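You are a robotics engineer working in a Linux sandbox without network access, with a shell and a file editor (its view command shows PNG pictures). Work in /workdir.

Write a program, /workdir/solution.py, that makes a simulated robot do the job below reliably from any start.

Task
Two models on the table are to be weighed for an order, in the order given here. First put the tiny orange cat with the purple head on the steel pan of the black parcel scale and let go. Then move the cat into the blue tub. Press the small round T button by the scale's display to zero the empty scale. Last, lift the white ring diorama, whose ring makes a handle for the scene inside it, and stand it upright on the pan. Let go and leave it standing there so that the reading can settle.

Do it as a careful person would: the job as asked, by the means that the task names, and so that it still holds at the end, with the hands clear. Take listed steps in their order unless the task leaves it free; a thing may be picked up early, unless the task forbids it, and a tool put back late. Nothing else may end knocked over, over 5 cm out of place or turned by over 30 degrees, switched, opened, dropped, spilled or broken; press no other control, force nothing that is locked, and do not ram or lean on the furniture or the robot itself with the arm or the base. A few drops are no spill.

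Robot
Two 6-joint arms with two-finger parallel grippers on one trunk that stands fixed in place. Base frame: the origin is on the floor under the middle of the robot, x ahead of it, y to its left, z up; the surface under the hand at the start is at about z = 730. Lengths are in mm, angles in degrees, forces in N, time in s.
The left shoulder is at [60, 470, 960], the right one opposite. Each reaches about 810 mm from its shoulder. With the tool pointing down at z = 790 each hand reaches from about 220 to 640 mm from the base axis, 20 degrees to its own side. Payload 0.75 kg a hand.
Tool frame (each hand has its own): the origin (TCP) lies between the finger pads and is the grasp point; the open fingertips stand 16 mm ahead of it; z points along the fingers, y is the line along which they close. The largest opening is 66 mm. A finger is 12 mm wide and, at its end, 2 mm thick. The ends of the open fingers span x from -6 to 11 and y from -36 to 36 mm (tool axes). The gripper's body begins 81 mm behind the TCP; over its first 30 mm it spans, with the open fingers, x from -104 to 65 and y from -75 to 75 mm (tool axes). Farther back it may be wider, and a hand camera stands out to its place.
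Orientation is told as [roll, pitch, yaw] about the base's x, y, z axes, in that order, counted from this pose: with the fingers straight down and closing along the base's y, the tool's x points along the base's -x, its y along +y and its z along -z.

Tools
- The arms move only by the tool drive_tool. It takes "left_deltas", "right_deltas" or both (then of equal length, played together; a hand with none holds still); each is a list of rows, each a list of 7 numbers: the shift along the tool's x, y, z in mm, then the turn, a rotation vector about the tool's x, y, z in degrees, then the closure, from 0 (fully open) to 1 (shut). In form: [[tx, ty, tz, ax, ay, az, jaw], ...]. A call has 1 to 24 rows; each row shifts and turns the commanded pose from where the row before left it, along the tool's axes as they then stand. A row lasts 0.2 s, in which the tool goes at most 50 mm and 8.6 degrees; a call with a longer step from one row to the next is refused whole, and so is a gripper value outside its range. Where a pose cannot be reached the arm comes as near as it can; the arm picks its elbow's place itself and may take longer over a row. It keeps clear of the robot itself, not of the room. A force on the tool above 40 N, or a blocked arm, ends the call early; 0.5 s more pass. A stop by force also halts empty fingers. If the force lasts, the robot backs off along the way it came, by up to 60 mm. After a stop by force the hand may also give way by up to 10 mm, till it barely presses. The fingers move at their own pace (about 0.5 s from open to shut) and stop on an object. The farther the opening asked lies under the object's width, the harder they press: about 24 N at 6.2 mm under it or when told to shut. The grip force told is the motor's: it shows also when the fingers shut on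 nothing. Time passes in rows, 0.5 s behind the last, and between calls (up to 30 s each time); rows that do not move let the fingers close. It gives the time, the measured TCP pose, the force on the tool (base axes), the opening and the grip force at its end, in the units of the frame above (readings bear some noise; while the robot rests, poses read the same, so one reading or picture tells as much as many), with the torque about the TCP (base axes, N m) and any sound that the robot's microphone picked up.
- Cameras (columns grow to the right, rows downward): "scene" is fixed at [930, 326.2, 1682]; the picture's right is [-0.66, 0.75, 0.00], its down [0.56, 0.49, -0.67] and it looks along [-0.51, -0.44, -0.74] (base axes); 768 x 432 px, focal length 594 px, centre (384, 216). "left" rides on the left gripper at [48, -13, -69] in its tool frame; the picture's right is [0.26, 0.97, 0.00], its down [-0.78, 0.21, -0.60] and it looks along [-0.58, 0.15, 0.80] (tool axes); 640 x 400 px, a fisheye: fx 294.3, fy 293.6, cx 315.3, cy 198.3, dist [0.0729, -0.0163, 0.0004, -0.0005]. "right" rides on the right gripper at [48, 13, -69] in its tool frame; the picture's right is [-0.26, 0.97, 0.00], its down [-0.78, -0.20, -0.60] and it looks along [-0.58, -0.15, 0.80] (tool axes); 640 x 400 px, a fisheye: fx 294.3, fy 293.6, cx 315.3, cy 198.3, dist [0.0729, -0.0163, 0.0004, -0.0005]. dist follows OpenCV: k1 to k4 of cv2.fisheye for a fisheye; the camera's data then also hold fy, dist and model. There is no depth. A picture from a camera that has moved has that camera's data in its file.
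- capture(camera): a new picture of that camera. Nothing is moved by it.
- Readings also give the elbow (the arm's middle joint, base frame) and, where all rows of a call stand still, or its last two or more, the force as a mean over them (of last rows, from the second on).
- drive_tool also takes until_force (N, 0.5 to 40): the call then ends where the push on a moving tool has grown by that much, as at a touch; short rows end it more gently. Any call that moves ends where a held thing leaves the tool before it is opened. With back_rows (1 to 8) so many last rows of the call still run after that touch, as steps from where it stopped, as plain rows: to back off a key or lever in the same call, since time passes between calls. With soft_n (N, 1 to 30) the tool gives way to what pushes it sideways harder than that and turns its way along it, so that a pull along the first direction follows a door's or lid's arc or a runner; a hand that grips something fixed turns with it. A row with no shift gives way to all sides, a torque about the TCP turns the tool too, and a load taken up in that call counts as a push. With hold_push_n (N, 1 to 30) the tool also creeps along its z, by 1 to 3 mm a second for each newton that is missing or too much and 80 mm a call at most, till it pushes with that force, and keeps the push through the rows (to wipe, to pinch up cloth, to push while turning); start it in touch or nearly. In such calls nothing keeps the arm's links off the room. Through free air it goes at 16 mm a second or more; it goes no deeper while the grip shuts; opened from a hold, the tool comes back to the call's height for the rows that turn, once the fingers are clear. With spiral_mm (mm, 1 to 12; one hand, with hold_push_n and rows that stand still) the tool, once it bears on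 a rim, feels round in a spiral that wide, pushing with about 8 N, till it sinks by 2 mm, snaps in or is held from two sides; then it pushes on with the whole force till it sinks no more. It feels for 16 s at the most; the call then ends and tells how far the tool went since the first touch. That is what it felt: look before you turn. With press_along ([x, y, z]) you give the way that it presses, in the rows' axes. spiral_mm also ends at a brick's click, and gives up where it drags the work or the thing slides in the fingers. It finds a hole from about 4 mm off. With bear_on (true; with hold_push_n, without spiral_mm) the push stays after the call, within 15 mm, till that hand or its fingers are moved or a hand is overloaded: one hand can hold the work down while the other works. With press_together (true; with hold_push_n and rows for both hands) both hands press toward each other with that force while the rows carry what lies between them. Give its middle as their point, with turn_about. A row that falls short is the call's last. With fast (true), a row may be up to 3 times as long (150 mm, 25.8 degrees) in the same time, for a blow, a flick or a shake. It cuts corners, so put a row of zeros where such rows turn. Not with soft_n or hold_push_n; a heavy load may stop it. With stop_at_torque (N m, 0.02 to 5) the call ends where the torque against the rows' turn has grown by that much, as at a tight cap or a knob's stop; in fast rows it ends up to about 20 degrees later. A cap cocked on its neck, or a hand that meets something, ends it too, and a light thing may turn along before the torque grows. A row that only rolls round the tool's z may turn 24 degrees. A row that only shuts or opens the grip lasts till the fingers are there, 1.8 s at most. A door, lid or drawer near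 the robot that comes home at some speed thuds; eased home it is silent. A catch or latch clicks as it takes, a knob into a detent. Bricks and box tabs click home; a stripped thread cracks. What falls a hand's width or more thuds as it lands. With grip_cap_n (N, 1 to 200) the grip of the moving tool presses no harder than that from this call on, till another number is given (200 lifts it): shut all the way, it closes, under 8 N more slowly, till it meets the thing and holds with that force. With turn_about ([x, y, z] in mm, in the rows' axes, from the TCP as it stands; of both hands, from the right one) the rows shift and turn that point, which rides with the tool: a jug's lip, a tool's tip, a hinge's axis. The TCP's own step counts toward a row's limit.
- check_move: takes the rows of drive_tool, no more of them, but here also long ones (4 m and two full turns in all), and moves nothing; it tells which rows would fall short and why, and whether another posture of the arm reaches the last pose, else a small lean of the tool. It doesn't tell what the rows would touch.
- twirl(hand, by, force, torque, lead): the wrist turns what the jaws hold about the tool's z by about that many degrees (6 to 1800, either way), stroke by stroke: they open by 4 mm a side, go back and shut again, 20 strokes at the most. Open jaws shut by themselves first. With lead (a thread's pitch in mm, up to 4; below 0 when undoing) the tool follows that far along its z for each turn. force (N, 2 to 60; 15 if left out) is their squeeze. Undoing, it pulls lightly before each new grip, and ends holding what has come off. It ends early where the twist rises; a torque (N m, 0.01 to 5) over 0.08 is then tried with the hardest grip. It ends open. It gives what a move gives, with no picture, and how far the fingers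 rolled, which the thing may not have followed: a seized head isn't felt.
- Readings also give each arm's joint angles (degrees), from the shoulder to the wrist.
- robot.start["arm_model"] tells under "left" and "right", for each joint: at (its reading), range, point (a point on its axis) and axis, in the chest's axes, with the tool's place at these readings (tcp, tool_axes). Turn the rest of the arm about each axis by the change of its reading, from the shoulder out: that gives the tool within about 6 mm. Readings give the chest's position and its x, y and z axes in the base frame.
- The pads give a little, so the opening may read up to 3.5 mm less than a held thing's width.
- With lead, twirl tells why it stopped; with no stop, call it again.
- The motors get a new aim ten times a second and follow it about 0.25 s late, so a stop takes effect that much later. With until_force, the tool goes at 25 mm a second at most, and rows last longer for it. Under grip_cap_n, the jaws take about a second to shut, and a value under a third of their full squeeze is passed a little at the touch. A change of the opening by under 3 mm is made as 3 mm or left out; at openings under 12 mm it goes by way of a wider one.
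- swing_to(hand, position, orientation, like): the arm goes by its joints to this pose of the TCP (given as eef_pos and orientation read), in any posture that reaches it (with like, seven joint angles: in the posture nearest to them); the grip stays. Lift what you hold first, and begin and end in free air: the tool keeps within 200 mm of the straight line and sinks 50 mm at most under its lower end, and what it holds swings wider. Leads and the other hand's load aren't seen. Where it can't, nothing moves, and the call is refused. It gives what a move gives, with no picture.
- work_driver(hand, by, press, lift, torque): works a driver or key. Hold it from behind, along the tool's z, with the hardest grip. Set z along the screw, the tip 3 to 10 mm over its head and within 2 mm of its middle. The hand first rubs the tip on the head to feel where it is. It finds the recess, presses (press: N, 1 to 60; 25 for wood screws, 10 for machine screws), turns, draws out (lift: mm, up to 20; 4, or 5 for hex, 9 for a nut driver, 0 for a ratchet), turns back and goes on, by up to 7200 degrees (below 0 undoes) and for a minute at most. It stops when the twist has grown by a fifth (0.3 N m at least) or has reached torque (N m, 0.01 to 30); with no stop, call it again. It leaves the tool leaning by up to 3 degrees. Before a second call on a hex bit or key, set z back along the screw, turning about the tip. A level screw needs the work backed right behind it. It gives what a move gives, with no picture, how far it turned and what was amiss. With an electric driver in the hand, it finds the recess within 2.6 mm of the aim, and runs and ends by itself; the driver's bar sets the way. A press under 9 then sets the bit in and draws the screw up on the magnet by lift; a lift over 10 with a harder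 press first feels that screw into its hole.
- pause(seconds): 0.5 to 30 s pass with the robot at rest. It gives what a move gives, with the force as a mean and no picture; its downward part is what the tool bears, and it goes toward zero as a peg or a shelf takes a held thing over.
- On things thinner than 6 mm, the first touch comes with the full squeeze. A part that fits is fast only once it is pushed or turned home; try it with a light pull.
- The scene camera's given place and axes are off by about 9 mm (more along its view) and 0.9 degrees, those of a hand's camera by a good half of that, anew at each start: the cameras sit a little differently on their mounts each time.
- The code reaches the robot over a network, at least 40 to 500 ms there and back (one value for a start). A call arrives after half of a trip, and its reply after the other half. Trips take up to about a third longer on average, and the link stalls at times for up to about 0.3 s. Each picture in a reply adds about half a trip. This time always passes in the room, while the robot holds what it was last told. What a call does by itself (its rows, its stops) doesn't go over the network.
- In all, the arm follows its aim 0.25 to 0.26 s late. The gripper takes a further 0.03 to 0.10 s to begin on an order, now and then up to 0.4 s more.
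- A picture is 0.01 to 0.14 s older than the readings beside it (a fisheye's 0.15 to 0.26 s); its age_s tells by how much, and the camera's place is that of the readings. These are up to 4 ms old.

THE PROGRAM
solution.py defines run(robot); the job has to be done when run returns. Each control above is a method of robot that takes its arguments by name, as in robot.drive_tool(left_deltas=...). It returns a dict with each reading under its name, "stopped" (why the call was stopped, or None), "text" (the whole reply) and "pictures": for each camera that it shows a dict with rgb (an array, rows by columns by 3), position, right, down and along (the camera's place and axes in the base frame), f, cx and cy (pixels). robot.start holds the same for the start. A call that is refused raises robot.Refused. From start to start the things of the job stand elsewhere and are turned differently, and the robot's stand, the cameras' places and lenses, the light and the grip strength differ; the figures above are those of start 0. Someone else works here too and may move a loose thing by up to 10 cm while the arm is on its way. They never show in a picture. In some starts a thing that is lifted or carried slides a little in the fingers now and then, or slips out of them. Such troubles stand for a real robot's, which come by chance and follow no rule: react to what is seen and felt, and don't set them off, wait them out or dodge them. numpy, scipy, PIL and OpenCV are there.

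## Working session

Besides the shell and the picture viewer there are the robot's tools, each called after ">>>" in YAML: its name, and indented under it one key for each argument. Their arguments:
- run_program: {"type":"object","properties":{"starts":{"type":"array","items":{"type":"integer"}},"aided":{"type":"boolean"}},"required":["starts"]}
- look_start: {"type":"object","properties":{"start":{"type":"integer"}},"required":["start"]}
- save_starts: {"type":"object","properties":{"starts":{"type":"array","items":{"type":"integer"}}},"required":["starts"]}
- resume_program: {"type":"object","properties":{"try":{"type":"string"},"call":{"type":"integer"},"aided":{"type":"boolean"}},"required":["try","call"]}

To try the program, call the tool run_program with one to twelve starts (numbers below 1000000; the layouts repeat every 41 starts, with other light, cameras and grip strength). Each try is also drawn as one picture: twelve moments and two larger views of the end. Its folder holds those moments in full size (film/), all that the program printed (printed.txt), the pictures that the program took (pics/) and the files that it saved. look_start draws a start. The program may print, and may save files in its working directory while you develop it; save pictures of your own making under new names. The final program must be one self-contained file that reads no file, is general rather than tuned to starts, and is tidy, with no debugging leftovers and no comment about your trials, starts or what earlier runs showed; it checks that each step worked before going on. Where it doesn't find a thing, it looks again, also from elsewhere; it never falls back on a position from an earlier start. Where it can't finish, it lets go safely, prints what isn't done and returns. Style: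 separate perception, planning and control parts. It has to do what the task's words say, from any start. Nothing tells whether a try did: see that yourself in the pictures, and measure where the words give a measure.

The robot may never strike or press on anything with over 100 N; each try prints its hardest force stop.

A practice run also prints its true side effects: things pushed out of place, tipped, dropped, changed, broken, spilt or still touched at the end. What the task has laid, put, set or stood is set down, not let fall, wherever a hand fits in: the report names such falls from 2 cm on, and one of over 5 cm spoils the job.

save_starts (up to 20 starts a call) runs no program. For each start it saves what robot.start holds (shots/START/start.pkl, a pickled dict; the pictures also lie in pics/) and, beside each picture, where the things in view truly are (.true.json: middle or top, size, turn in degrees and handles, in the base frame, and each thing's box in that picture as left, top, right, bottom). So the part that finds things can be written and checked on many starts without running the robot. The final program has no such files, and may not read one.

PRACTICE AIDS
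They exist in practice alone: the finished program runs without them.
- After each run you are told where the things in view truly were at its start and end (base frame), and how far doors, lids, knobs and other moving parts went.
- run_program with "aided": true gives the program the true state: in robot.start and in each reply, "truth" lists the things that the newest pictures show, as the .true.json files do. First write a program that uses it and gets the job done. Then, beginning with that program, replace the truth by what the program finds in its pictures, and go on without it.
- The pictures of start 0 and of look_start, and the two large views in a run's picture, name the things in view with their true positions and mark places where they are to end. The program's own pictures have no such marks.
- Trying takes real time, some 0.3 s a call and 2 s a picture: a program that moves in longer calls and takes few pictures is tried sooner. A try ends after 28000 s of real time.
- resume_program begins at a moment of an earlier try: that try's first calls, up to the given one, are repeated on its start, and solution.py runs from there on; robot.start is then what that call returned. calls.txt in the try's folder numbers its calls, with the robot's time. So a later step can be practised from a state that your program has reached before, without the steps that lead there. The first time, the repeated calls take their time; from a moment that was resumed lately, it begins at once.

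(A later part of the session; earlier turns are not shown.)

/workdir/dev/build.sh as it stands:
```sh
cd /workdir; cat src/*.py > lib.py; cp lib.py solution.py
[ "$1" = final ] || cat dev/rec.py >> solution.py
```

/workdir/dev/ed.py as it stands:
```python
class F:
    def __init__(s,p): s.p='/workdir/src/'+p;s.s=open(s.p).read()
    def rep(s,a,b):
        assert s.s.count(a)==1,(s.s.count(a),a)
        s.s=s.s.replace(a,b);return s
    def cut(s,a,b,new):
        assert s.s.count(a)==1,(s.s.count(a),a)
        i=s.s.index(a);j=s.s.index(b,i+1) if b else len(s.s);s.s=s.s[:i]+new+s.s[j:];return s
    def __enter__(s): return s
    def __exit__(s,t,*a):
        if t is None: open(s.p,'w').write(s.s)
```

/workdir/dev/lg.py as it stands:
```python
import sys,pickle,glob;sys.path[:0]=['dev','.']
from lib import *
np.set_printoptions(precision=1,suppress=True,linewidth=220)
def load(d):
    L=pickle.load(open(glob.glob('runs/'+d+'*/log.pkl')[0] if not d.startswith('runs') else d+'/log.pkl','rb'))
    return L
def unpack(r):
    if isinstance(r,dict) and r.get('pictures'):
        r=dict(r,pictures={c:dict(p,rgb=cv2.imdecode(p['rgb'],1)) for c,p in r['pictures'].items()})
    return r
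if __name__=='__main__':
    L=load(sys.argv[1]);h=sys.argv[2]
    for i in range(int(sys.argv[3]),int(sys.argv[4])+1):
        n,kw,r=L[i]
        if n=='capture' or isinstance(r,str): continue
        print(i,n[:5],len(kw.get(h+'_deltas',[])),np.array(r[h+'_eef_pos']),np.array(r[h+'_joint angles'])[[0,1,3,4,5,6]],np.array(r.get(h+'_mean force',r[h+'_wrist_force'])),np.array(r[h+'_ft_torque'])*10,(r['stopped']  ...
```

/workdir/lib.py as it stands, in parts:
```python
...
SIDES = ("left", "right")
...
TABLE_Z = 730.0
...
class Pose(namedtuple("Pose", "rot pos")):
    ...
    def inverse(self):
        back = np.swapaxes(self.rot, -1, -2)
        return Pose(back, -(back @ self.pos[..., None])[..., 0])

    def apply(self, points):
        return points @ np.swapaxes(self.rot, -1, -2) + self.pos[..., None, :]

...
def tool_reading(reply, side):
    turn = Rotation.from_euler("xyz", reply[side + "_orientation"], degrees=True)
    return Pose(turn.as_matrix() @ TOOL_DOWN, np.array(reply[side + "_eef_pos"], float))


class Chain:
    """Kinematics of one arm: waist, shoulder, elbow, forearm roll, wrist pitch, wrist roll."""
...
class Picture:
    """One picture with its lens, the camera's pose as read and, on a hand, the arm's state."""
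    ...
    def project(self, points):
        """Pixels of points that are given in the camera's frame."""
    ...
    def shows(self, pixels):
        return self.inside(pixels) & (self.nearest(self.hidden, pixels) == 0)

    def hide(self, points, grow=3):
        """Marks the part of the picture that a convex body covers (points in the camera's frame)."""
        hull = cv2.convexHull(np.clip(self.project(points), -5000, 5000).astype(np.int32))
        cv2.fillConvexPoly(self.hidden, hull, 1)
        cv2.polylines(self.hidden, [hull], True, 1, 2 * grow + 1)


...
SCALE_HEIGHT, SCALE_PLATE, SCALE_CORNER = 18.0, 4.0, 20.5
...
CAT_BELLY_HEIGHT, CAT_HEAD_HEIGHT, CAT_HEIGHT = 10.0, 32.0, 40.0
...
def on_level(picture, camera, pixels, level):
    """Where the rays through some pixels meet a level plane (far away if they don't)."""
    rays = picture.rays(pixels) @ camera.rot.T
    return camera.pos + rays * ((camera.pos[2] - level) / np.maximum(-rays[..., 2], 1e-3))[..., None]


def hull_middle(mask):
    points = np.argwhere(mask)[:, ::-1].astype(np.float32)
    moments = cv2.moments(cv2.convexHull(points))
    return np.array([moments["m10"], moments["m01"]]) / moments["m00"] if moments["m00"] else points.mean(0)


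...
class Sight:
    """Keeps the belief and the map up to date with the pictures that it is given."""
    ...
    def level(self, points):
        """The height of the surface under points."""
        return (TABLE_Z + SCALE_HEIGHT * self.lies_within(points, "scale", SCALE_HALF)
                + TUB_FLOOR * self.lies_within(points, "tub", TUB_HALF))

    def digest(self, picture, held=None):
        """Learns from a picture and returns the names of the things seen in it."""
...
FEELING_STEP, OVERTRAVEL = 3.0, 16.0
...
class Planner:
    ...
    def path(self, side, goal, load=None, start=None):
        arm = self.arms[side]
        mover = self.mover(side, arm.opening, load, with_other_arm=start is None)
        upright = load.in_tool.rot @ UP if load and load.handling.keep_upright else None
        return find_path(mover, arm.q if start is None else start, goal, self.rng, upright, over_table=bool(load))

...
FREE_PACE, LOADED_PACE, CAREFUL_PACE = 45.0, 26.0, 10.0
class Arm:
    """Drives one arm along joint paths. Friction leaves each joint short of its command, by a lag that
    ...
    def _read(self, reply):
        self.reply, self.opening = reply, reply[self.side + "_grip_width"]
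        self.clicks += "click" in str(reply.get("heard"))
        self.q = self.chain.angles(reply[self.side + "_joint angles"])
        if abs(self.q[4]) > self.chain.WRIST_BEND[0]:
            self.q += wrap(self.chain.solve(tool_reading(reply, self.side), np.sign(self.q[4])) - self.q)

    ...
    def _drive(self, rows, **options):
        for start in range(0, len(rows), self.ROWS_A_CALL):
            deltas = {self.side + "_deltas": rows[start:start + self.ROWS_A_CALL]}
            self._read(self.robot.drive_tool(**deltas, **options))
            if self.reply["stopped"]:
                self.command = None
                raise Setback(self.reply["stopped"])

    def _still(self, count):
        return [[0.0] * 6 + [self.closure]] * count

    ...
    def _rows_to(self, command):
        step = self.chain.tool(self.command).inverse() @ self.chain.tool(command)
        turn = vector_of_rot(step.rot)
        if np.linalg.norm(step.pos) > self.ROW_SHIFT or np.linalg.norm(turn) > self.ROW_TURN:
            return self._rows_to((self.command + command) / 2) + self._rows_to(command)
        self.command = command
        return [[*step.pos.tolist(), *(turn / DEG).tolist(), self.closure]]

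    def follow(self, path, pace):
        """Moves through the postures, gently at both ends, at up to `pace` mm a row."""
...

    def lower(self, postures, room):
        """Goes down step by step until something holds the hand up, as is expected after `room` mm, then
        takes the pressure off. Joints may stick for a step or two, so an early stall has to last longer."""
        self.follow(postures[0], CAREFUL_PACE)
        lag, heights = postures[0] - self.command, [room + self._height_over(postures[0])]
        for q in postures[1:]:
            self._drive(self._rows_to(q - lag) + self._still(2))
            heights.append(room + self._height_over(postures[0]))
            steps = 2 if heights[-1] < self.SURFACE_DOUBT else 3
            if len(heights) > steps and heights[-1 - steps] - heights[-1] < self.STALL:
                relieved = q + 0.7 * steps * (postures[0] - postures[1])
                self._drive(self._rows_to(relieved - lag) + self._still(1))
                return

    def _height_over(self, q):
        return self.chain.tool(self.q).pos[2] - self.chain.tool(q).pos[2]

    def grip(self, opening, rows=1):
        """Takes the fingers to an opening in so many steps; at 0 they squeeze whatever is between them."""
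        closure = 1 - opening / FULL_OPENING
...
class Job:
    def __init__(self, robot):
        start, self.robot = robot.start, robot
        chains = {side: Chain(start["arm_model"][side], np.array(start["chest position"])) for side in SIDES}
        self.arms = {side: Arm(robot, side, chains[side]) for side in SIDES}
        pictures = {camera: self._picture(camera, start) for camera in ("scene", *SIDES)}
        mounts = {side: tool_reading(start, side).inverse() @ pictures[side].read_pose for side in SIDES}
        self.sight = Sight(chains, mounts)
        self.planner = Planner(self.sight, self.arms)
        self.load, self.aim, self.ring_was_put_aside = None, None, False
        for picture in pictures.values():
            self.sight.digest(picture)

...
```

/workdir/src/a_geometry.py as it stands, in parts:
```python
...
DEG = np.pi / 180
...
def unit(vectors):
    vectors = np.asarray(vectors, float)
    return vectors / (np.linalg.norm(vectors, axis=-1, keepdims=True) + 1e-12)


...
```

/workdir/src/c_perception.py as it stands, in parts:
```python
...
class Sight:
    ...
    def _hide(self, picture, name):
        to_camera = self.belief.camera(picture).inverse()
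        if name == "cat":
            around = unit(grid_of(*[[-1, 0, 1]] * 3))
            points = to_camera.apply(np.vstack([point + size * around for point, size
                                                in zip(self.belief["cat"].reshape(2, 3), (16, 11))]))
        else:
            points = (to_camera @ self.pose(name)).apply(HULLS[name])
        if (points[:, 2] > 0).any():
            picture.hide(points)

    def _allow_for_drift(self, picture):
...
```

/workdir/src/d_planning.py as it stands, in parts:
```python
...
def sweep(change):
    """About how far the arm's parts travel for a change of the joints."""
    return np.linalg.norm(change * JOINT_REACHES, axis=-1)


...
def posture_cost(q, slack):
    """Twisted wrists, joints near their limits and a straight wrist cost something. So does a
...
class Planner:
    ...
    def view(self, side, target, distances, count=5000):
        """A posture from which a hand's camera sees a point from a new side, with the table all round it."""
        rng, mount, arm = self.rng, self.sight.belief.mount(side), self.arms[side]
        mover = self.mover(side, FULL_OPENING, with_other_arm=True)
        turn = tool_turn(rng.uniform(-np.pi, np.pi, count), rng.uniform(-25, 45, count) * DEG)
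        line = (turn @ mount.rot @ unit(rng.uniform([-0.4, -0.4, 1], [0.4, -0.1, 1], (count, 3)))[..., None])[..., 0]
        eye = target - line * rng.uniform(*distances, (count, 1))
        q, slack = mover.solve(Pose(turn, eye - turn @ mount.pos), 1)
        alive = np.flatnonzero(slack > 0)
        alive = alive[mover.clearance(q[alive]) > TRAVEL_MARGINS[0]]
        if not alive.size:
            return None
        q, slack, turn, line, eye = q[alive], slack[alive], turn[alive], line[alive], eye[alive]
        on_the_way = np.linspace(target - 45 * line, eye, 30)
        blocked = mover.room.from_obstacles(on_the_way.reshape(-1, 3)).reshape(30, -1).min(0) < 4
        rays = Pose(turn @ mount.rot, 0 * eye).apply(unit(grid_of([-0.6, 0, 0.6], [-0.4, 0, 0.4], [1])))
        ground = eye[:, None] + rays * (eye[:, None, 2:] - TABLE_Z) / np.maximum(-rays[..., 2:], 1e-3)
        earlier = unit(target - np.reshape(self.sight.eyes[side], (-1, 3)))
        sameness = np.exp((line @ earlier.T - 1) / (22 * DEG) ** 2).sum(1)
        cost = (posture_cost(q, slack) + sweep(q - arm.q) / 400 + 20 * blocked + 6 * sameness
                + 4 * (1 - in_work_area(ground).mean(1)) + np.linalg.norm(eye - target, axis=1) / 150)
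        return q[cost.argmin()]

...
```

```bash
cd /workdir && python3 - <<'E'
import sys;sys.path.insert(0,'/workdir/dev')
from ed import F
with F('e_control.py') as f:
    f.cut('''    def lower(self''','''    def _height_over(''','''    def lower(self, postures, room):
        """Goes down step by step until the hand is as low as the last posture or something holds it up; then
        it takes the pressure off. A touch is expected after `room` mm: since joints may stick for a step
        or two, a stall that comes much earlier has to last longer."""
        self.follow(postures[0], CAREFUL_PACE)
        lag, heights = postures[0] - self.command, [room + self._height_over(postures[0])]
        beyond = [2 * postures[-1] - q for q in postures[-2:-4:-1]]
        for q in [*postures[1:], *beyond]:
            if self._height_over(postures[-1]) < FEELING_STEP / 2:
                return
            self._drive(self._rows_to(q - lag) + self._still(2))
            heights.append(room + self._height_over(postures[0]))
            steps = 2 if heights[-1] < self.SURFACE_DOUBT else 3
            if len(heights) > steps and heights[-1 - steps] - heights[-1] < self.STALL:
                relieved = q + 0.7 * steps * (postures[0] - postures[1])
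                self._drive(self._rows_to(relieved - lag) + self._still(1))
                return

''')
E
sh dev/build.sh; awk 'length>120{print FILENAME": "FNR": "length}' lib.py; python3 -c "import solution"; grep -B12 -A14 "not in sight" runs/025_start178/notes.txt | cut -c1-150; grep -n -E "pick_up|set_down|view" runs/025_start178/notes.txt | cut -c1-150 | tail -14
```

```text
64:[41 t140] view left [ 365.5 -167.6  747.1] -> [-87.6  43.6  49.2  19.5  73.6 -66.2] (0.1s)
69:[44 t152] view left [420.5  94.5 750. ] -> [ -6.9  44.1  49.1 -29.5  95.1 111.1] (0.2s)
74:[48 t165] pick_up cat left pos [420.6  98.  750.7] az/tilt [70.  5.] q [ -46.1   61.3   60.     1.3   58.9 -120. ] RELAY (15.8s)
86:[58 t200] view left [419.1  95.2 750. ] -> [ -66.6   35.2  114.6   76.1   36.2 -133.6] (0.3s)
92:[62 t208] view left [419.1  95.2 750. ] -> [ -8.4  54.7  75.5 -54.4  63.7 123.6] (0.5s)
100:[70 t239] view right [380.2 109.6 750. ] -> [ 86.2  61.7  46.3 -46.   59.3  88.9] (0.2s)
105:[74 t252] pick_up cat left pos [418.8  98.6 750.7] az/tilt [110.   5.] q [ -45.5   63.2   56.7   -1.4   63.1 -157.9] RELAY (12.6s)
133:[100 t315] set_down left pos [312.9 110.5 750.7] az/tilt [10.  5.] q [-55.9  47.9  88.3   3.1  40.1 -72.2] nodes 3 (0.4s)
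156:[119 t348] pick_up cat right pos [307.5 110.1 751.8] az/tilt [70. 15.] q [66.1 73.4 36.3  2.6 53.5 -2.1] (6.4s)
189:[149 t411] set_down right pos [ 382.9 -164.4  768.9] az/tilt [30. 15.] q [44.3 40.6 99.7 -7.5 23.8 24. ] nodes 4 (1.6s)
212:[170 t452] pick_up cat right pos [ 385.9 -162.6  768. ] az/tilt [30.  0.] q [42.5 46.9 85.4  1.  46.  14.9] (4.1s)
224:[178 t473] set_down right pos [ 567.4 -257.8  754.4] az/tilt [-30.   0.] q [21.9 65.8 50.3  1.  62.2 54.4] nodes 3 (0.7s)
272:[220 t546] pick_up ring right pos [384.8 -26.8 924.3] az/tilt [179.2 -10. ] q [  56.1   48.3   49.9   -7.7   74.6 -119.1] (0.8s)
291:[235 t575] set_down right pos [ 381.5 -162.3  940.3] az/tilt [ 80. -10.] q [ 45.2  35.7  68.3  -4.4  82.6 -31.4] nodes 3 (0.4s)
```

```bash
cd /workdir && sed -n 60,112p runs/025_start178/notes.txt | grep digest | cut -c1-130; cat > dev/k21.py <<'E'
from lg import *
L=load(sys.argv[1]);ims=[]
for i in map(int,sys.argv[2:]):
    r=unpack(L[i][2]);im=r['pictures'][L[i][1]['camera']]['rgb'];im=cv2.resize(im,(640,400));cv2.putText(im,str(i),(10,390),0,1,(0,255,0),2);ims.append(im)
while len(ims)%2: ims.append(0*ims[0])
cv2.imwrite('/tmp/m.png',np.vstack([np.hstack(ims[i:i+2]) for i in range(0,len(ims),2)])[...,::-1])
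E
```

```text
[41 t140] digest left ff3 tub[ 584. -259.] cat[421.  92.] 
[44 t152] digest left ff3 ring[388. -28.] tub[ 584. -257.] cat[420.  94.] 
[48 t165] digest left ff3 ring[388. -27.] tub[ 583. -256.] cat[420.  95.] 
[51 t186] digest left ff3 cat[419.  95.] 
[53 t192] digest left ff3 
[54 t192] digest scene ff0 scale[ 364. -166.] tub[ 583. -256.] 
[56 t197] digest left ff3 
[57 t197] digest scene ff0 scale[ 364. -166.] tub[ 583. -256.] 
[61 t208] digest left ff3 
[62 t208] digest scene ff0 scale[ 364. -166.] tub[ 583. -256.] 
[67 t227] digest left ff3 ring[389. -27.] tub[ 583. -257.] 
[68 t227] digest scene ff0 scale[ 365. -166.] tub[ 583. -257.] 
[74 t252] digest right ff1 ring[389. -27.] cat*[420.  96.] 
[80 t282] digest left ff3 
[81 t282] digest scene ff0 scale[ 365. -165.] tub[ 583. -256.] 
```

```bash
cd /workdir && ls -la runs/025_start178/log.pkl && sed -n 112,135p runs/025_start178/notes.txt | grep digest | cut -c1-100; OMP_NUM_THREADS=1 python3 dev/k21.py runs/025_start178 56 57 61 67
```

```text
-rw-r--r-- 1 agent agent 34117853 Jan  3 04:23 runs/025_start178/log.pkl
[81 t282] digest scene ff0 scale[ 365. -165.] tub[ 583. -256.] 
[83 t286] digest left ff3 
[84 t286] digest scene ff0 scale[ 365. -165.] tub[ 583. -256.] 
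[86 t290] digest left ff3 
[87 t290] digest scene ff0 scale[ 365. -165.] tub[ 583. -256.] 
[89 t294] digest left ff3 
[90 t294] digest scene ff0 scale[ 365. -165.] tub[ 583. -256.] 
[92 t298] digest left ff3 cat[420.  96.] 
[96 t304] digest left ff3 cat[420.  96.] 
[102 t321] digest left ff3 
```

View /tmp/m.png

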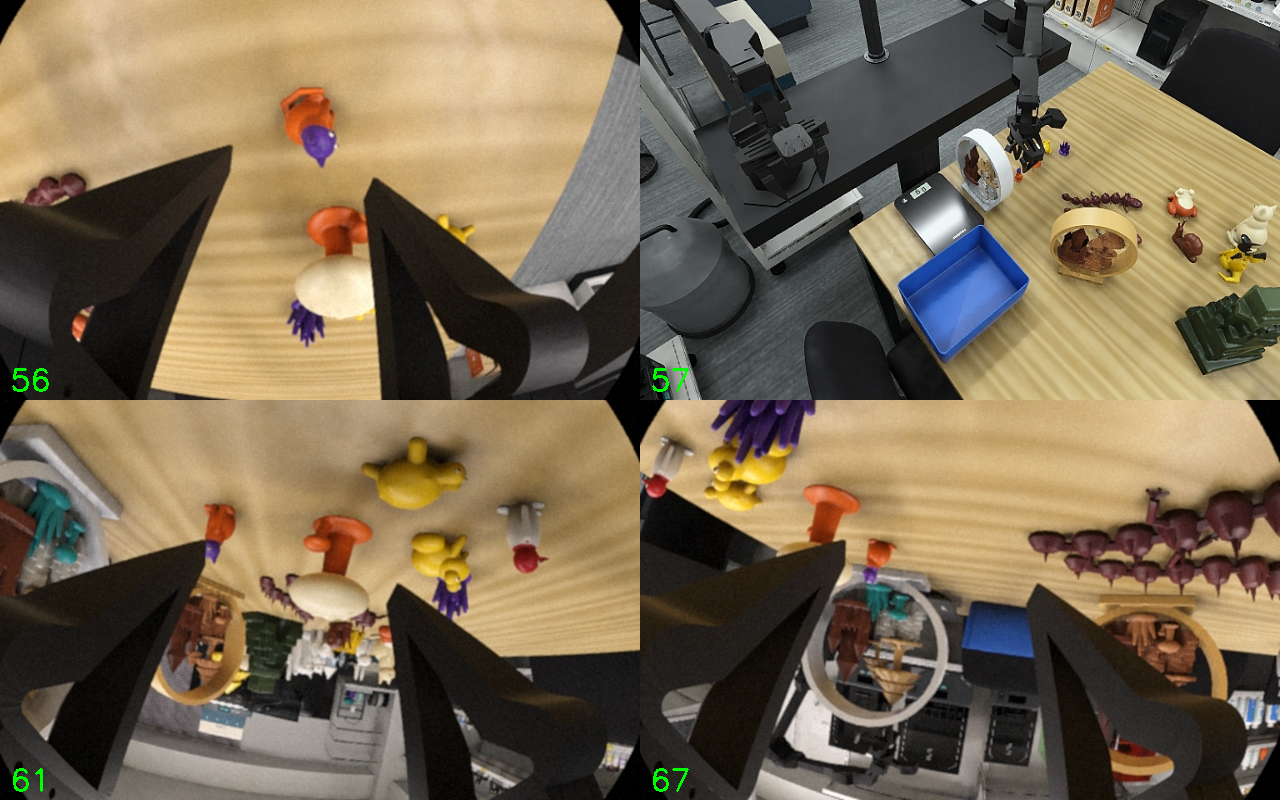

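```bash
cd /workdir && cat > dev/k22.py <<'E'
# why cat sightings are rejected: replays a log through Sight
from lg import *
import lib
def replay(d,upto,hook):
    L=load(d)
    st=unpack(L[0][2]);ch={h:Chain(st['arm_model'][h],np.array(st['chest position'])) for h in SIDES}
    class R: start=st
    arms={h:Arm(R,h,ch[h]) for h in SIDES}
    def pic(c,r): a=arms.get(c);return Picture(c,r['pictures'][c],a and a.q,a and a.opening)
    S=Sight(ch,{h:tool_reading(st,h).inverse()@pic(h,st).read_pose for h in SIDES})
    for c in('scene',*SIDES): p=pic(c,st);hook(0,S,p,S.digest(p))
    for i,(n,kw,r) in enumerate(L[:upto]):
        if i==0 or isinstance(r,str): continue
        if n=='capture': p=pic(kw['camera'],unpack(r));hook(i,S,p,S.digest(p))
        else:
            for h in SIDES: arms[h]._read(r)
    return S
def hook(i,S,picture,seen):
    if picture.camera=='scene': return
    camera=S.belief.camera(picture);level=S.level
    r, g, b = cv2.split(cv2.GaussianBlur(picture.rgb.astype(np.float32), (0, 0), 0.6))
    purple = (b - g > 0.24 * b + 6) & (r - g > 0.05 * b) & (b > 0.9 * r)
    orange = (r - g > 0.3 * r + 6) & (r - b > 0.5 * r + 6) & (g > 0.22 * r) & (g > 0.9 * b)
    heads, bodies = ndimage.label(purple)[0], ndimage.label(orange)[0];out=''
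    for label in np.flatnonzero(np.bincount(heads.ravel())[1:] >= 8) + 1:
        head = heads == label;pixel = hull_middle(head)
        point = on_level(picture, camera, pixel, TABLE_Z + SCALE_HEIGHT + CAT_HEAD_HEIGHT)
        point = on_level(picture, camera, pixel, level(point) + CAT_HEAD_HEIGHT)
        scale = picture.focal[0] / np.linalg.norm(point - camera.pos)
        distance = ndimage.distance_transform_edt(~head) / scale
        neck = np.bincount(bodies[orange & (distance < 3 + 2 / scale)], minlength=1).argmax()
        body = orange & (bodies == neck) & (distance < 32)
        whole = np.argwhere(head | body)[:, ::-1]
        if body.sum() and scale>.3: out+=' | %s head %.0f body %.0f shown %.2f %s'%(point,head.sum()/scale**2,body.sum()/scale**2,picture.shows(whole).mean(),(picture.project(camera.inverse().apply(S.belief['cat'].reshape(2,3)))-[hull_middle(body),pixel]).ravel()/scale)
    print(i,picture.camera,'cat' in seen,S.belief['cat'],out)
if __name__=='__main__': replay(sys.argv[1],int(sys.argv[2]),hook)
E
OMP_NUM_THREADS=1 python3 dev/k22.py runs/025_start178 98
```

```text
0 left True [417.2  88.1 739.9 414.5  90.4 763.6]  | [415.6  91.1 762. ] head 119 body 250 shown 1.00 [ 0.3  0.7 -0.3 -0.6]
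0 right False [418.2  88.7 739.9 415.4  91.  763.6] 
6 right False [421.6  88.9 739.9 418.7  91.3 763.5] 
9 right True [424.2  84.1 739.9 419.9  85.8 764.5]  | [418.4  86.2 762. ] head 127 body 415 shown 1.00 [-0.4  0.3  0.2 -1.3]
13 right False [426.8  82.1 740.  422.5  83.8 764.8]  | [422.  93. 762.] head 68 body 388 shown 0.00 [ 0.9 -3.5  3.  -1.8]
16 right False [422.8  83.9 740.  418.6  85.5 764.8] 
20 right False [422.8  84.1 740.  418.6  85.7 764.9] 
24 right False [422.7  83.5 740.  418.5  85.2 764.9] 
26 right False [422.4  84.2 740.  418.2  85.8 764.9] 
30 right False [421.9  84.2 739.9 417.8  85.9 764.7]  | [417.   88.1 762. ] head 73 body 91 shown 0.49 [ 3.  -1.1  0.3  3.2]
35 left True [419.8  91.5 738.1 415.4  92.3 761. ]  | [414.7  93.  762. ] head 128 body 349 shown 1.00 [-1.4  2.7  0.6  0.3]
38 left True [420.1  92.9 737.5 416.   93.2 760.9]  | [414.8  93.5 762. ] head 123 body 415 shown 1.00 [-0.4  1.7  0.4  0.1]
41 left True [421.3  92.3 737.2 416.5  92.9 760.8]  | [417.   92.7 762. ] head 124 body 310 shown 1.00 [-1.7  2.1 -0.1  0.3]
44 left True [420.5  94.5 738.7 415.7  94.8 763.8]  | [425.1  98.6 762. ] head 112 body 486 shown 1.00 [-1.9 -4.2 -0.9 -4.4]
48 left True [419.6  95.3 738.9 415.   95.7 763.7]  | [413.6  94.7 762. ] head 103 body 443 shown 1.00 [ 1.6 -0.6  0.8  0.5]
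51 left True [419.2  95.3 739.  414.8  95.7 763.7]  | [414.1  94.6 762. ] head 143 body 427 shown 1.00 [ 0.7  0.8 -0.   0.3]
53 left False [419.2  95.3 739.  414.8  95.7 763.7]  | [419.3  95.2 762. ] head 3 body 215 shown 0.85 [ 3.1 -2.5  2.1 -4.7]
56 left False [419.2  95.2 739.  414.7  95.7 763.7]  | [413.8  91.2 762. ] head 138 body 326 shown 0.00 [ 0.5  4.9 -0.6  4.7]
61 left False [419.1  95.2 739.  414.7  95.6 763.6]  | [401.8  96.7 762. ] head 83 body 420 shown 0.94 [2.6 3.8 1.2 5.6]
67 left False [419.9  95.3 738.9 415.4  95.8 763.5]  | [442.5 284.1 762. ] head 439 body 5 shown 0.93 [52.7 35.4 38.1 52.4] | [413.5  93.7 762. ] head 135 body 513 shown 0.64 [ 2.3 -1.9  0.8  1.2]
74 right True [419.8  95.9 738.5 415.3  96.2 762.8]  | [413.1  97.3 762. ] head 108 body 433 shown 1.00 [-1.1  1.4 -0.7  1.8]
80 left False [419.8  95.9 738.5 415.3  96.2 762.8] 
83 left False [419.8  95.9 738.5 415.3  96.2 762.8] 
86 left False [419.7  95.9 738.5 415.3  96.2 762.8] 
89 left False [419.7  95.8 738.5 415.2  96.2 762.8] 
92 left True [419.8  95.7 738.4 415.1  96.2 762.9]  | [414.4  96.9 762. ] head 155 body 371 shown 1.00 [ 0.   0.8 -0.3 -0.3]
96 left True [419.8  95.7 738.3 415.   96.3 763. ]  | [414.2  97.4 762. ] head 153 body 382 shown 1.00 [-0.1  0.1 -0.1 -0.4]
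```

```bash
cd /workdir && python3 - <<'E'
import sys;sys.path.insert(0,'/workdir/dev')
from ed import F
with F('c_perception.py') as f:
    f.rep('''        if (points[:, 2] > 0).any():
            picture.hide(points)
''','''        ahead = unit(points)[:, 2] > np.cos(78 * DEG)
        if ahead.any():
            picture.hide(points[ahead])
''')
with F('d_planning.py') as f:
    f.rep('''        cost = (posture_cost(q, slack) + sweep(q - arm.q) / 400 + 20 * blocked + 6 * sameness
''','''        grazing = (np.maximum(line[:, 2] + 0.6, 0) / 0.08) ** 2
        cost = (posture_cost(q, slack) + sweep(q - arm.q) / 400 + 20 * blocked + 6 * sameness + grazing
''')
E
sh dev/build.sh; OMP_NUM_THREADS=1 python3 dev/k22.py runs/025_start178 98 | tail -14
```

```text
44 left True [420.5  94.5 738.7 415.7  94.8 763.8]  | [425.1  98.6 762. ] head 112 body 486 shown 1.00 [-1.9 -4.2 -0.9 -4.4]
48 left True [419.6  95.3 738.9 415.   95.7 763.7]  | [413.6  94.7 762. ] head 103 body 443 shown 1.00 [ 1.6 -0.6  0.8  0.5]
51 left True [419.2  95.3 739.  414.8  95.7 763.7]  | [414.1  94.6 762. ] head 143 body 427 shown 1.00 [ 0.7  0.8 -0.   0.3]
53 left False [419.2  95.3 739.  414.8  95.7 763.7]  | [419.3  95.2 762. ] head 3 body 215 shown 0.85 [ 3.1 -2.5  2.1 -4.7]
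56 left True [419.   95.  738.7 414.4  95.6 763.4]  | [414.1  95.9 762. ] head 142 body 335 shown 1.00 [ 0.5  1.1 -0.3  0.5]
61 left False [419.   95.  738.7 414.4  95.6 763.4]  | [408.8  98.1 762. ] head 88 body 449 shown 0.94 [-0.2  1.  -1.6  2.7]
67 left False [419.6  95.1 738.6 414.9  95.7 763.2]  | [441.9 284.9 762. ] head 420 body 5 shown 0.93 [52.  34.5 37.5 51.1] | [412.1  92.9 762. ] head 135 body 514 shown 0.62 [ 3.5 -2.1  1.5  0.9]
74 right True [419.5  95.6 738.2 414.9  96.1 762.6]  | [412.8  97.3 762. ] head 108 body 433 shown 1.00 [-1.3  1.3 -0.8  1.6]
80 left False [419.5  95.6 738.2 414.9  96.1 762.6] 
83 left False [419.5  95.7 738.2 414.8  96.2 762.6] 
86 left False [419.5  95.6 738.2 414.8  96.2 762.6] 
89 left False [419.4  95.6 738.2 414.8  96.2 762.6] 
92 left True [419.4  95.6 738.2 414.7  96.2 762.7]  | [414.2  96.6 762. ] head 146 body 350 shown 1.00 [-0.1  0.4 -0.2 -0.2]
96 left True [419.4  95.6 738.2 414.7  96.2 762.7]  | [414.4  96.7 762. ] head 143 body 358 shown 1.00 [-0.1  0.   0.  -0. ]
```

>>> run_program:
  starts: [163,137,139,141,143,145,147,148,149,150,151,152]

```text
start 163: the program ran to its end; ended at 404 s after 182 calls; force stops 0; side effects: none; picture: runs/026_start163/film.png
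truly, at the start (base frame, mm): model cat middle [279.0, 151.0, 750.0], turned -80.0 degrees; parcel scale pan top [388.0, -220.0, 748.0], turned -90.0 degrees; sorting tub middle [716.0, -324.0, 770.0], turned 145.0 degrees; parcel scale tare button middle [284.0, -275.0, 749.0], slid to -0.0 (shut 0.0, open 2.0); ring diorama middle [465.0, -19.0, 829.0], turned 163.0 degrees; model mushroom middle [415.0, 123.0, 761.0], turned -105.0 degrees; model turtle middle [336.0, 142.0, 738.0], turned -121.0 degrees; model penguin middle [335.0, 200.0, 747.0], turned -144.0 degrees; model frog middle [400.0, 190.0, 745.0], turned -142.0 degrees; parcel scale middle [370.0, -220.0, 739.0], turned -90.0 degrees; model crystal middle [445.0, 229.0, 751.0], turned -139.0 degrees; first jointed lizard sixth link middle [560.0, 102.0, 735.0], turned to -14.0 degrees (shut -30.0, open 30.0); second jointed lizard sixth link middle [595.0, 70.0, 735.0], turned to -14.0 degrees (shut -30.0, open 30.0); first jointed lizard fifth link middle [588.0, 114.0, 736.0], turned to -22.0 degrees (shut -30.0, open 30.0); second jointed lizard fifth link middle [622.0, 71.0, 735.0], turned to -22.0 degrees (shut -30.0, open 30.0); first jointed lizard fourth link middle [610.0, 133.0, 736.0], turned to -16.0 degrees (shut -30.0, open 30.0)
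truly, at the end (base frame, mm): model cat middle [748.0, -341.0, 754.0], turned -107.0 degrees; parcel scale pan top [388.0, -220.0, 748.0], turned -90.0 degrees; sorting tub middle [716.0, -324.0, 770.0], turned 145.0 degrees; parcel scale tare button middle [284.0, -275.0, 749.0], slid to -0.0 (shut 0.0, open 2.0); ring diorama middle [392.0, -220.0, 847.0], turned 111.0 degrees; parcel scale middle [370.0, -220.0, 739.0], turned -90.0 degrees; model crystal middle [445.0, 229.0, 751.0], turned -139.0 degrees; model penguin middle [335.0, 200.0, 747.0], turned -144.0 degrees; model frog middle [400.0, 190.0, 745.0], turned -142.0 degrees; model turtle middle [336.0, 142.0, 738.0], turned -121.0 degrees; model mushroom middle [415.0, 123.0, 761.0], turned -105.0 degrees
truly, parts that move: parcel scale tare button slides from 0 (shut) to 2 (open) mm: -0 at the start, -0 to 2 on the way, -0 at the end; first jointed lizard sixth link turns from -30 (shut) to 30 (open) degrees: -14 at the start, -14 to -14 on the way, -14 at the end; second jointed lizard sixth link turns from -30 (shut) to 30 (open) degrees: -14 at the start, -14 to -14 on the way, -14 at the end; first jointed lizard fifth link turns from -30 (shut) to 30 (open) degrees: -22 at the start, -22 to -22 on the way, -22 at the end; second jointed lizard fifth link turns from -30 (shut) to 30 (open) degrees: -22 at the start, -22 to -22 on the way, -22 at the end; first jointed lizard fourth link turns from -30 (shut) to 30 (open) degrees: -16 at the start, -16 to -16 on the way, -16 at the end; first jointed lizard second link turns from -30 (shut) to 30 (open) degrees: 18 at the start, 18 to 18 on the way, 18 at the end; first jointed lizard third link turns from -30 (shut) to 30 (open) degrees: 8 at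 the start, 8 to 8 on the way, 8 at the end
calls 182, pictures 55, t 404, real 662

start 137: the program ran to its end; ended at 473 s after 202 calls; force stops 0; side effects: none; picture: runs/026_start137/film.png
truly, at the start (base frame, mm): model cat middle [426.0, 91.0, 750.0], turned -75.0 degrees; parcel scale pan top [388.0, -170.0, 748.0], turned -90.0 degrees; sorting tub middle [588.0, -261.0, 770.0], turned -2.0 degrees; parcel scale tare button middle [284.0, -225.0, 749.0], slid to -0.0 (shut 0.0, open 2.0); ring diorama middle [395.0, -32.0, 829.0], turned 179.0 degrees; model mushroom middle [415.0, 173.0, 761.0], turned -105.0 degrees; model turtle middle [336.0, 192.0, 738.0], turned -121.0 degrees; parcel scale middle [370.0, -170.0, 739.0], turned -90.0 degrees; model frog middle [400.0, 240.0, 745.0], turned -142.0 degrees; model penguin middle [335.0, 250.0, 747.0], turned -144.0 degrees; first jointed lizard sixth link middle [560.0, 152.0, 735.0], turned to -14.0 degrees (shut -30.0, open 30.0); second jointed lizard sixth link middle [595.0, 120.0, 735.0], turned to -14.0 degrees (shut -30.0, open 30.0); model crystal middle [445.0, 279.0, 751.0], turned -139.0 degrees; first jointed lizard fifth link middle [588.0, 164.0, 736.0], turned to -22.0 degrees (shut -30.0, open 30.0); second jointed lizard fifth link middle [622.0, 121.0, 735.0], turned to -22.0 degrees (shut -30.0, open 30.0); first jointed lizard fourth link middle [610.0, 183.0, 736.0], turned to -16.0 degrees (shut -30.0, open 30.0)
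truly, at the end (base frame, mm): model cat middle [572.0, -263.0, 754.0], turned 10.0 degrees; parcel scale pan top [388.0, -170.0, 748.0], turned -90.0 degrees; sorting tub middle [588.0, -261.0, 770.0], turned -2.0 degrees; parcel scale tare button middle [284.0, -225.0, 749.0], slid to -0.0 (shut 0.0, open 2.0); ring diorama middle [387.0, -169.0, 847.0], turned 80.0 degrees; model penguin middle [335.0, 250.0, 747.0], turned -144.0 degrees; model frog middle [400.0, 240.0, 745.0], turned -142.0 degrees; model turtle middle [336.0, 192.0, 738.0], turned -121.0 degrees; model mushroom middle [415.0, 173.0, 761.0], turned -105.0 degrees; parcel scale middle [370.0, -170.0, 739.0], turned -90.0 degrees
truly, parts that move: parcel scale tare button slides from 0 (shut) to 2 (open) mm: -0 at the start, -0 to 2 on the way, -0 at the end; first jointed lizard sixth link turns from -30 (shut) to 30 (open) degrees: -14 at the start, -14 to -14 on the way, -14 at the end; second jointed lizard sixth link turns from -30 (shut) to 30 (open) degrees: -14 at the start, -14 to -14 on the way, -14 at the end; first jointed lizard fifth link turns from -30 (shut) to 30 (open) degrees: -22 at the start, -22 to -22 on the way, -22 at the end; second jointed lizard fifth link turns from -30 (shut) to 30 (open) degrees: -22 at the start, -22 to -22 on the way, -22 at the end; first jointed lizard fourth link turns from -30 (shut) to 30 (open) degrees: -16 at the start, -16 to -16 on the way, -16 at the end; first jointed lizard third link turns from -30 (shut) to 30 (open) degrees: 8 at the start, 8 to 8 on the way, 8 at the end; first jointed lizard second link turns from -30 (shut) to 30 (open) degrees: 18 at the start, 18 to 18 on the way, 18 at the end
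calls 202, pictures 59, t 473, real 784

start 139: the program ran to its end; ended at 419 s after 166 calls; force stops 0; side effects: none; picture: runs/026_start139/film.png
truly, at the start (base frame, mm): model cat middle [429.0, 113.0, 750.0], turned 98.0 degrees; parcel scale pan top [438.0, -170.0, 748.0], turned -90.0 degrees; sorting tub middle [677.0, -242.0, 770.0], turned -179.0 degrees; parcel scale tare button middle [334.0, -225.0, 749.0], slid to -0.0 (shut 0.0, open 2.0); ring diorama middle [514.0, 11.0, 829.0], turned -179.0 degrees; model mushroom middle [465.0, 173.0, 761.0], turned -105.0 degrees; model turtle middle [386.0, 192.0, 738.0], turned -121.0 degrees; parcel scale middle [420.0, -170.0, 739.0], turned -90.0 degrees; model penguin middle [385.0, 250.0, 747.0], turned -144.0 degrees; model frog middle [450.0, 240.0, 745.0], turned -142.0 degrees; model crystal middle [495.0, 279.0, 751.0], turned -139.0 degrees; first jointed lizard sixth link middle [610.0, 152.0, 735.0], turned to -14.0 degrees (shut -30.0, open 30.0); second jointed lizard sixth link middle [645.0, 120.0, 735.0], turned to -14.0 degrees (shut -30.0, open 30.0); first jointed lizard fifth link middle [638.0, 164.0, 736.0], turned to -22.0 degrees (shut -30.0, open 30.0); second jointed lizard fifth link middle [672.0, 121.0, 735.0], turned to -22.0 degrees (shut -30.0, open 30.0); first jointed lizard fourth link middle [660.0, 183.0, 736.0], turned to -16.0 degrees (shut -30.0, open 30.0)
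truly, at the end (base frame, mm): model cat middle [659.0, -291.0, 754.0], turned -174.0 degrees; parcel scale pan top [438.0, -170.0, 748.0], turned -90.0 degrees; sorting tub middle [677.0, -242.0, 770.0], turned -179.0 degrees; parcel scale tare button middle [334.0, -225.0, 749.0], slid to -0.0 (shut 0.0, open 2.0); ring diorama middle [440.0, -168.0, 847.0], turned 130.0 degrees; model penguin middle [385.0, 250.0, 747.0], turned -144.0 degrees; model crystal middle [495.0, 279.0, 751.0], turned -139.0 degrees; model frog middle [450.0, 240.0, 745.0], turned -142.0 degrees; model turtle middle [386.0, 192.0, 738.0], turned -121.0 degrees; model mushroom middle [465.0, 173.0, 761.0], turned -105.0 degrees; parcel scale middle [420.0, -170.0, 739.0], turned -90.0 degrees
truly, parts that move: parcel scale tare button slides from 0 (shut) to 2 (open) mm: -0 at the start, -0 to 2 on the way, -0 at the end; first jointed lizard sixth link turns from -30 (shut) to 30 (open) degrees: -14 at the start, -14 to -14 on the way, -14 at the end; second jointed lizard sixth link turns from -30 (shut) to 30 (open) degrees: -14 at the start, -14 to -14 on the way, -14 at the end; first jointed lizard fifth link turns from -30 (shut) to 30 (open) degrees: -22 at the start, -22 to -22 on the way, -22 at the end; second jointed lizard fifth link turns from -30 (shut) to 30 (open) degrees: -22 at the start, -22 to -22 on the way, -22 at the end; first jointed lizard fourth link turns from -30 (shut) to 30 (open) degrees: -16 at the start, -16 to -16 on the way, -16 at the end; second jointed lizard fourth link turns from -30 (shut) to 30 (open) degrees: -16 at the start, -16 to -16 on the way, -16 at the end; first jointed lizard third link turns from -30 (shut) to 30 (open) degrees: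 8 at the start, 8 to 8 on the way, 8 at the end
calls 166, pictures 47, t 419, real 680

start 141: the program ran to its end; ended at 670 s after 160 calls; force stops 0; side effects: none; picture: runs/026_start141/film.png
truly, at the start (base frame, mm): model cat middle [271.0, 160.0, 750.0], turned -113.0 degrees; parcel scale pan top [388.0, -170.0, 748.0], turned -90.0 degrees; sorting tub middle [619.0, -242.0, 770.0], turned 7.0 degrees; parcel scale tare button middle [284.0, -225.0, 749.0], slid to -0.0 (shut 0.0, open 2.0); ring diorama middle [358.0, 15.0, 829.0], turned -159.0 degrees; model mushroom middle [415.0, 173.0, 761.0], turned -105.0 degrees; model turtle middle [336.0, 192.0, 738.0], turned -121.0 degrees; model penguin middle [335.0, 250.0, 747.0], turned -144.0 degrees; model frog middle [400.0, 240.0, 745.0], turned -142.0 degrees; parcel scale middle [370.0, -170.0, 739.0], turned -90.0 degrees; model crystal middle [445.0, 279.0, 751.0], turned -139.0 degrees; first jointed lizard sixth link middle [560.0, 152.0, 735.0], turned to -14.0 degrees (shut -30.0, open 30.0); second jointed lizard sixth link middle [595.0, 120.0, 735.0], turned to -14.0 degrees (shut -30.0, open 30.0); first jointed lizard fifth link middle [588.0, 164.0, 736.0], turned to -22.0 degrees (shut -30.0, open 30.0); second jointed lizard fifth link middle [622.0, 121.0, 735.0], turned to -22.0 degrees (shut -30.0, open 30.0); first jointed lizard fourth link middle [610.0, 183.0, 736.0], turned to -16.0 degrees (shut -30.0, open 30.0)
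truly, at the end (base frame, mm): model cat middle [645.0, -76.0, 736.0], turned -98.0 degrees; parcel scale pan top [388.0, -170.0, 748.0], turned -90.0 degrees; sorting tub middle [619.0, -242.0, 770.0], turned 7.0 degrees; parcel scale tare button middle [284.0, -225.0, 749.0], slid to -0.0 (shut 0.0, open 2.0); ring diorama middle [358.0, 15.0, 829.0], turned -159.0 degrees; model crystal middle [445.0, 279.0, 751.0], turned -139.0 degrees; model penguin middle [335.0, 250.0, 747.0], turned -144.0 degrees; model frog middle [400.0, 240.0, 745.0], turned -142.0 degrees; model turtle middle [336.0, 192.0, 738.0], turned -121.0 degrees; model mushroom middle [415.0, 173.0, 761.0], turned -105.0 degrees; parcel scale middle [370.0, -170.0, 739.0], turned -90.0 degrees
truly, parts that move: parcel scale tare button slides from 0 (shut) to 2 (open) mm: -0 at the start, -0 to -0 on the way, -0 at the end; first jointed lizard sixth link turns from -30 (shut) to 30 (open) degrees: -14 at the start, -14 to -14 on the way, -14 at the end; second jointed lizard sixth link turns from -30 (shut) to 30 (open) degrees: -14 at the start, -14 to -14 on the way, -14 at the end; first jointed lizard fifth link turns from -30 (shut) to 30 (open) degrees: -22 at the start, -22 to -22 on the way, -22 at the end; second jointed lizard fifth link turns from -30 (shut) to 30 (open) degrees: -22 at the start, -22 to -22 on the way, -22 at the end; first jointed lizard fourth link turns from -30 (shut) to 30 (open) degrees: -16 at the start, -16 to -16 on the way, -16 at the end; first jointed lizard second link turns from -30 (shut) to 30 (open) degrees: 18 at the start, 18 to 18 on the way, 18 at the end; first jointed lizard third link turns from -30 (shut) to 30 (open) degrees: 8 at the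 start, 8 to 8 on the way, 8 at the end
Trying again: stopped in row 10 (left hand): the held thing left the tool; the commanded pose is now the measured one
Trying again: no grip on the cat was found
Trying again: no grip on the cat was found
Trying again: no grip on the cat was found
Trying again: no grip on the cat was found
Trying again: no grip on the cat was found
Trying again: no grip on the cat was found
Trying again: no grip on the cat was found
Trying again: no grip on the cat was found
Trying again: no grip on the cat was found
Trying again: no grip on the cat was found
Trying again: no grip on the cat was found
Trying again: no grip on the cat was found
Trying again: no grip on the cat was found
Not done (no grip on the cat was found): put the cat on the pan; move the cat into the tub; zero the scale; stand the ring on the pan.
calls 160, pictures 56, t 670, real 1099

start 143: the program ran to its end; ended at 450 s after 178 calls; force stops 0; side effects: none; picture: runs/026_start143/film.png
truly, at the start (base frame, mm): model cat middle [270.0, 2.0, 750.0], turned 101.0 degrees; parcel scale pan top [388.0, -220.0, 748.0], turned -90.0 degrees; sorting tub middle [731.0, -304.0, 770.0], turned -136.0 degrees; parcel scale tare button middle [284.0, -275.0, 749.0], slid to -0.0 (shut 0.0, open 2.0); ring diorama middle [489.0, -36.0, 829.0], turned -141.0 degrees; model mushroom middle [415.0, 123.0, 761.0], turned -105.0 degrees; parcel scale middle [370.0, -220.0, 739.0], turned -90.0 degrees; model turtle middle [336.0, 142.0, 738.0], turned -121.0 degrees; model penguin middle [335.0, 200.0, 747.0], turned -144.0 degrees; model frog middle [400.0, 190.0, 745.0], turned -142.0 degrees; model crystal middle [445.0, 229.0, 751.0], turned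 -139.0 degrees; first jointed lizard sixth link middle [560.0, 102.0, 735.0], turned to -14.0 degrees (shut -30.0, open 30.0); second jointed lizard sixth link middle [595.0, 70.0, 735.0], turned to -14.0 degrees (shut -30.0, open 30.0); first jointed lizard fifth link middle [588.0, 114.0, 736.0], turned to -22.0 degrees (shut -30.0, open 30.0)
truly, at the end (base frame, mm): model cat middle [735.0, -277.0, 754.0], turned -53.0 degrees; parcel scale pan top [388.0, -220.0, 748.0], turned -90.0 degrees; sorting tub middle [731.0, -304.0, 770.0], turned -136.0 degrees; parcel scale tare button middle [284.0, -275.0, 749.0], slid to -0.0 (shut 0.0, open 2.0); ring diorama middle [390.0, -217.0, 847.0], turned 110.0 degrees; parcel scale middle [370.0, -220.0, 739.0], turned -90.0 degrees; model crystal middle [445.0, 229.0, 751.0], turned -139.0 degrees; model penguin middle [335.0, 200.0, 747.0], turned -144.0 degrees; model frog middle [400.0, 190.0, 745.0], turned -142.0 degrees; model turtle middle [336.0, 142.0, 738.0], turned -121.0 degrees; model mushroom middle [415.0, 123.0, 761.0], turned -105.0 degrees
truly, parts that move: parcel scale tare button slides from 0 (shut) to 2 (open) mm: -0 at the start, -0 to 2 on the way, -0 at the end; first jointed lizard sixth link turns from -30 (shut) to 30 (open) degrees: -14 at the start, -14 to -14 on the way, -14 at the end; second jointed lizard sixth link turns from -30 (shut) to 30 (open) degrees: -14 at the start, -14 to -14 on the way, -14 at the end; first jointed lizard fifth link turns from -30 (shut) to 30 (open) degrees: -22 at the start, -22 to -22 on the way, -22 at the end; first jointed lizard fourth link turns from -30 (shut) to 30 (open) degrees: -16 at the start, -16 to -16 on the way, -16 at the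 end; first jointed lizard third link turns from -30 (shut) to 30 (open) degrees: 8 at the start, 8 to 8 on the way, 8 at the end; first jointed lizard second link turns from -30 (shut) to 30 (open) degrees: 18 at the start, 18 to 18 on the way, 18 at the end; second jointed lizard fifth link turns from -30 (shut) to 30 (open) degrees: -22 at the start, -22 to -22 on the way, -22 at the end
calls 178, pictures 51, t 450, real 730

start 145: the program ran to its end; ended at 475 s after 228 calls; force stops 0; side effects: none; picture: runs/026_start145/film.png
truly, at the start (base frame, mm): model cat middle [319.0, 135.0, 750.0], turned -118.0 degrees; parcel scale pan top [438.0, -220.0, 748.0], turned -90.0 degrees; sorting tub middle [736.0, -299.0, 770.0], turned 38.0 degrees; parcel scale tare button middle [334.0, -275.0, 749.0], slid to -0.0 (shut 0.0, open 2.0); ring diorama middle [492.0, -34.0, 829.0], turned -43.0 degrees; model mushroom middle [465.0, 123.0, 761.0], turned -105.0 degrees; model turtle middle [386.0, 142.0, 738.0], turned -121.0 degrees; model penguin middle [385.0, 200.0, 747.0], turned -144.0 degrees; model frog middle [450.0, 190.0, 745.0], turned -142.0 degrees; parcel scale middle [420.0, -220.0, 739.0], turned -90.0 degrees; model crystal middle [495.0, 229.0, 751.0], turned -139.0 degrees; first jointed lizard sixth link middle [610.0, 102.0, 735.0], turned to -14.0 degrees (shut -30.0, open 30.0); second jointed lizard sixth link middle [645.0, 70.0, 735.0], turned to -14.0 degrees (shut -30.0, open 30.0); first jointed lizard fifth link middle [638.0, 114.0, 736.0], turned to -22.0 degrees (shut -30.0, open 30.0); first jointed lizard fourth link middle [660.0, 133.0, 736.0], turned to -16.0 degrees (shut -30.0, open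 30.0); second jointed lizard fifth link middle [672.0, 71.0, 735.0], turned to -22.0 degrees (shut -30.0, open 30.0)
truly, at the end (base frame, mm): model cat middle [700.0, -272.0, 754.0], turned -40.0 degrees; parcel scale pan top [438.0, -220.0, 748.0], turned -90.0 degrees; sorting tub middle [736.0, -299.0, 770.0], turned 38.0 degrees; parcel scale tare button middle [334.0, -275.0, 749.0], slid to -0.0 (shut 0.0, open 2.0); ring diorama middle [439.0, -217.0, 847.0], turned -120.0 degrees; parcel scale middle [420.0, -220.0, 739.0], turned -90.0 degrees; model penguin middle [385.0, 200.0, 747.0], turned -144.0 degrees; model crystal middle [495.0, 229.0, 751.0], turned -139.0 degrees; model frog middle [450.0, 190.0, 745.0], turned -142.0 degrees; model turtle middle [386.0, 142.0, 738.0], turned -121.0 degrees; model mushroom middle [465.0, 123.0, 761.0], turned -105.0 degrees
truly, parts that move: parcel scale tare button slides from 0 (shut) to 2 (open) mm: -0 at the start, -0 to 2 on the way, -0 at the end; first jointed lizard sixth link turns from -30 (shut) to 30 (open) degrees: -14 at the start, -14 to -14 on the way, -14 at the end; second jointed lizard sixth link turns from -30 (shut) to 30 (open) degrees: -14 at the start, -14 to -14 on the way, -14 at the end; first jointed lizard fifth link turns from -30 (shut) to 30 (open) degrees: -22 at the start, -22 to -22 on the way, -22 at the end; first jointed lizard fourth link turns from -30 (shut) to 30 (open) degrees: -16 at the start, -16 to -16 on the way, -16 at the end; second jointed lizard fifth link turns from -30 (shut) to 30 (open) degrees: -22 at the start, -22 to -22 on the way, -22 at the end; first jointed lizard second link turns from -30 (shut) to 30 (open) degrees: 18 at the start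, 18 to 18 on the way, 18 at the end; first jointed lizard third link turns from -30 (shut) to 30 (open) degrees: 8 at the start, 8 to 8 on the way, 8 at the end
calls 228, pictures 73, t 475, real 801

start 147: the program ran to its end; ended at 517 s after 206 calls; force stops 0; side effects: none; picture: runs/026_start147/film.png
truly, at the start (base frame, mm): model cat middle [435.0, 114.0, 750.0], turned 77.0 degrees; parcel scale pan top [438.0, -170.0, 748.0], turned -90.0 degrees; sorting tub middle [734.0, -226.0, 770.0], turned -43.0 degrees; parcel scale tare button middle [334.0, -225.0, 749.0], slid to -0.0 (shut 0.0, open 2.0); ring diorama middle [511.0, 23.0, 829.0], turned -9.0 degrees; model mushroom middle [465.0, 173.0, 761.0], turned -105.0 degrees; model turtle middle [386.0, 192.0, 738.0], turned -121.0 degrees; model penguin middle [385.0, 250.0, 747.0], turned -144.0 degrees; parcel scale middle [420.0, -170.0, 739.0], turned -90.0 degrees; model frog middle [450.0, 240.0, 745.0], turned -142.0 degrees; model crystal middle [495.0, 279.0, 751.0], turned -139.0 degrees; first jointed lizard sixth link middle [610.0, 152.0, 735.0], turned to -14.0 degrees (shut -30.0, open 30.0); first jointed lizard fifth link middle [638.0, 164.0, 736.0], turned to -22.0 degrees (shut -30.0, open 30.0); second jointed lizard sixth link middle [645.0, 120.0, 735.0], turned to -14.0 degrees (shut -30.0, open 30.0); first jointed lizard fourth link middle [660.0, 183.0, 736.0], turned to -16.0 degrees (shut -30.0, open 30.0); second jointed lizard fifth link middle [672.0, 121.0, 735.0], turned to -22.0 degrees (shut -30.0, open 30.0)
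truly, at the end (base frame, mm): model cat middle [720.0, -246.0, 754.0], turned -86.0 degrees; parcel scale pan top [438.0, -170.0, 748.0], turned -90.0 degrees; sorting tub middle [734.0, -226.0, 770.0], turned -43.0 degrees; parcel scale tare button middle [334.0, -225.0, 749.0], slid to -0.0 (shut 0.0, open 2.0); ring diorama middle [439.0, -163.0, 847.0], turned -50.0 degrees; model penguin middle [385.0, 250.0, 747.0], turned -144.0 degrees; model crystal middle [495.0, 279.0, 751.0], turned -139.0 degrees; model frog middle [450.0, 240.0, 745.0], turned -142.0 degrees; model turtle middle [386.0, 192.0, 738.0], turned -121.0 degrees; model mushroom middle [465.0, 173.0, 761.0], turned -105.0 degrees; parcel scale middle [420.0, -170.0, 739.0], turned -90.0 degrees
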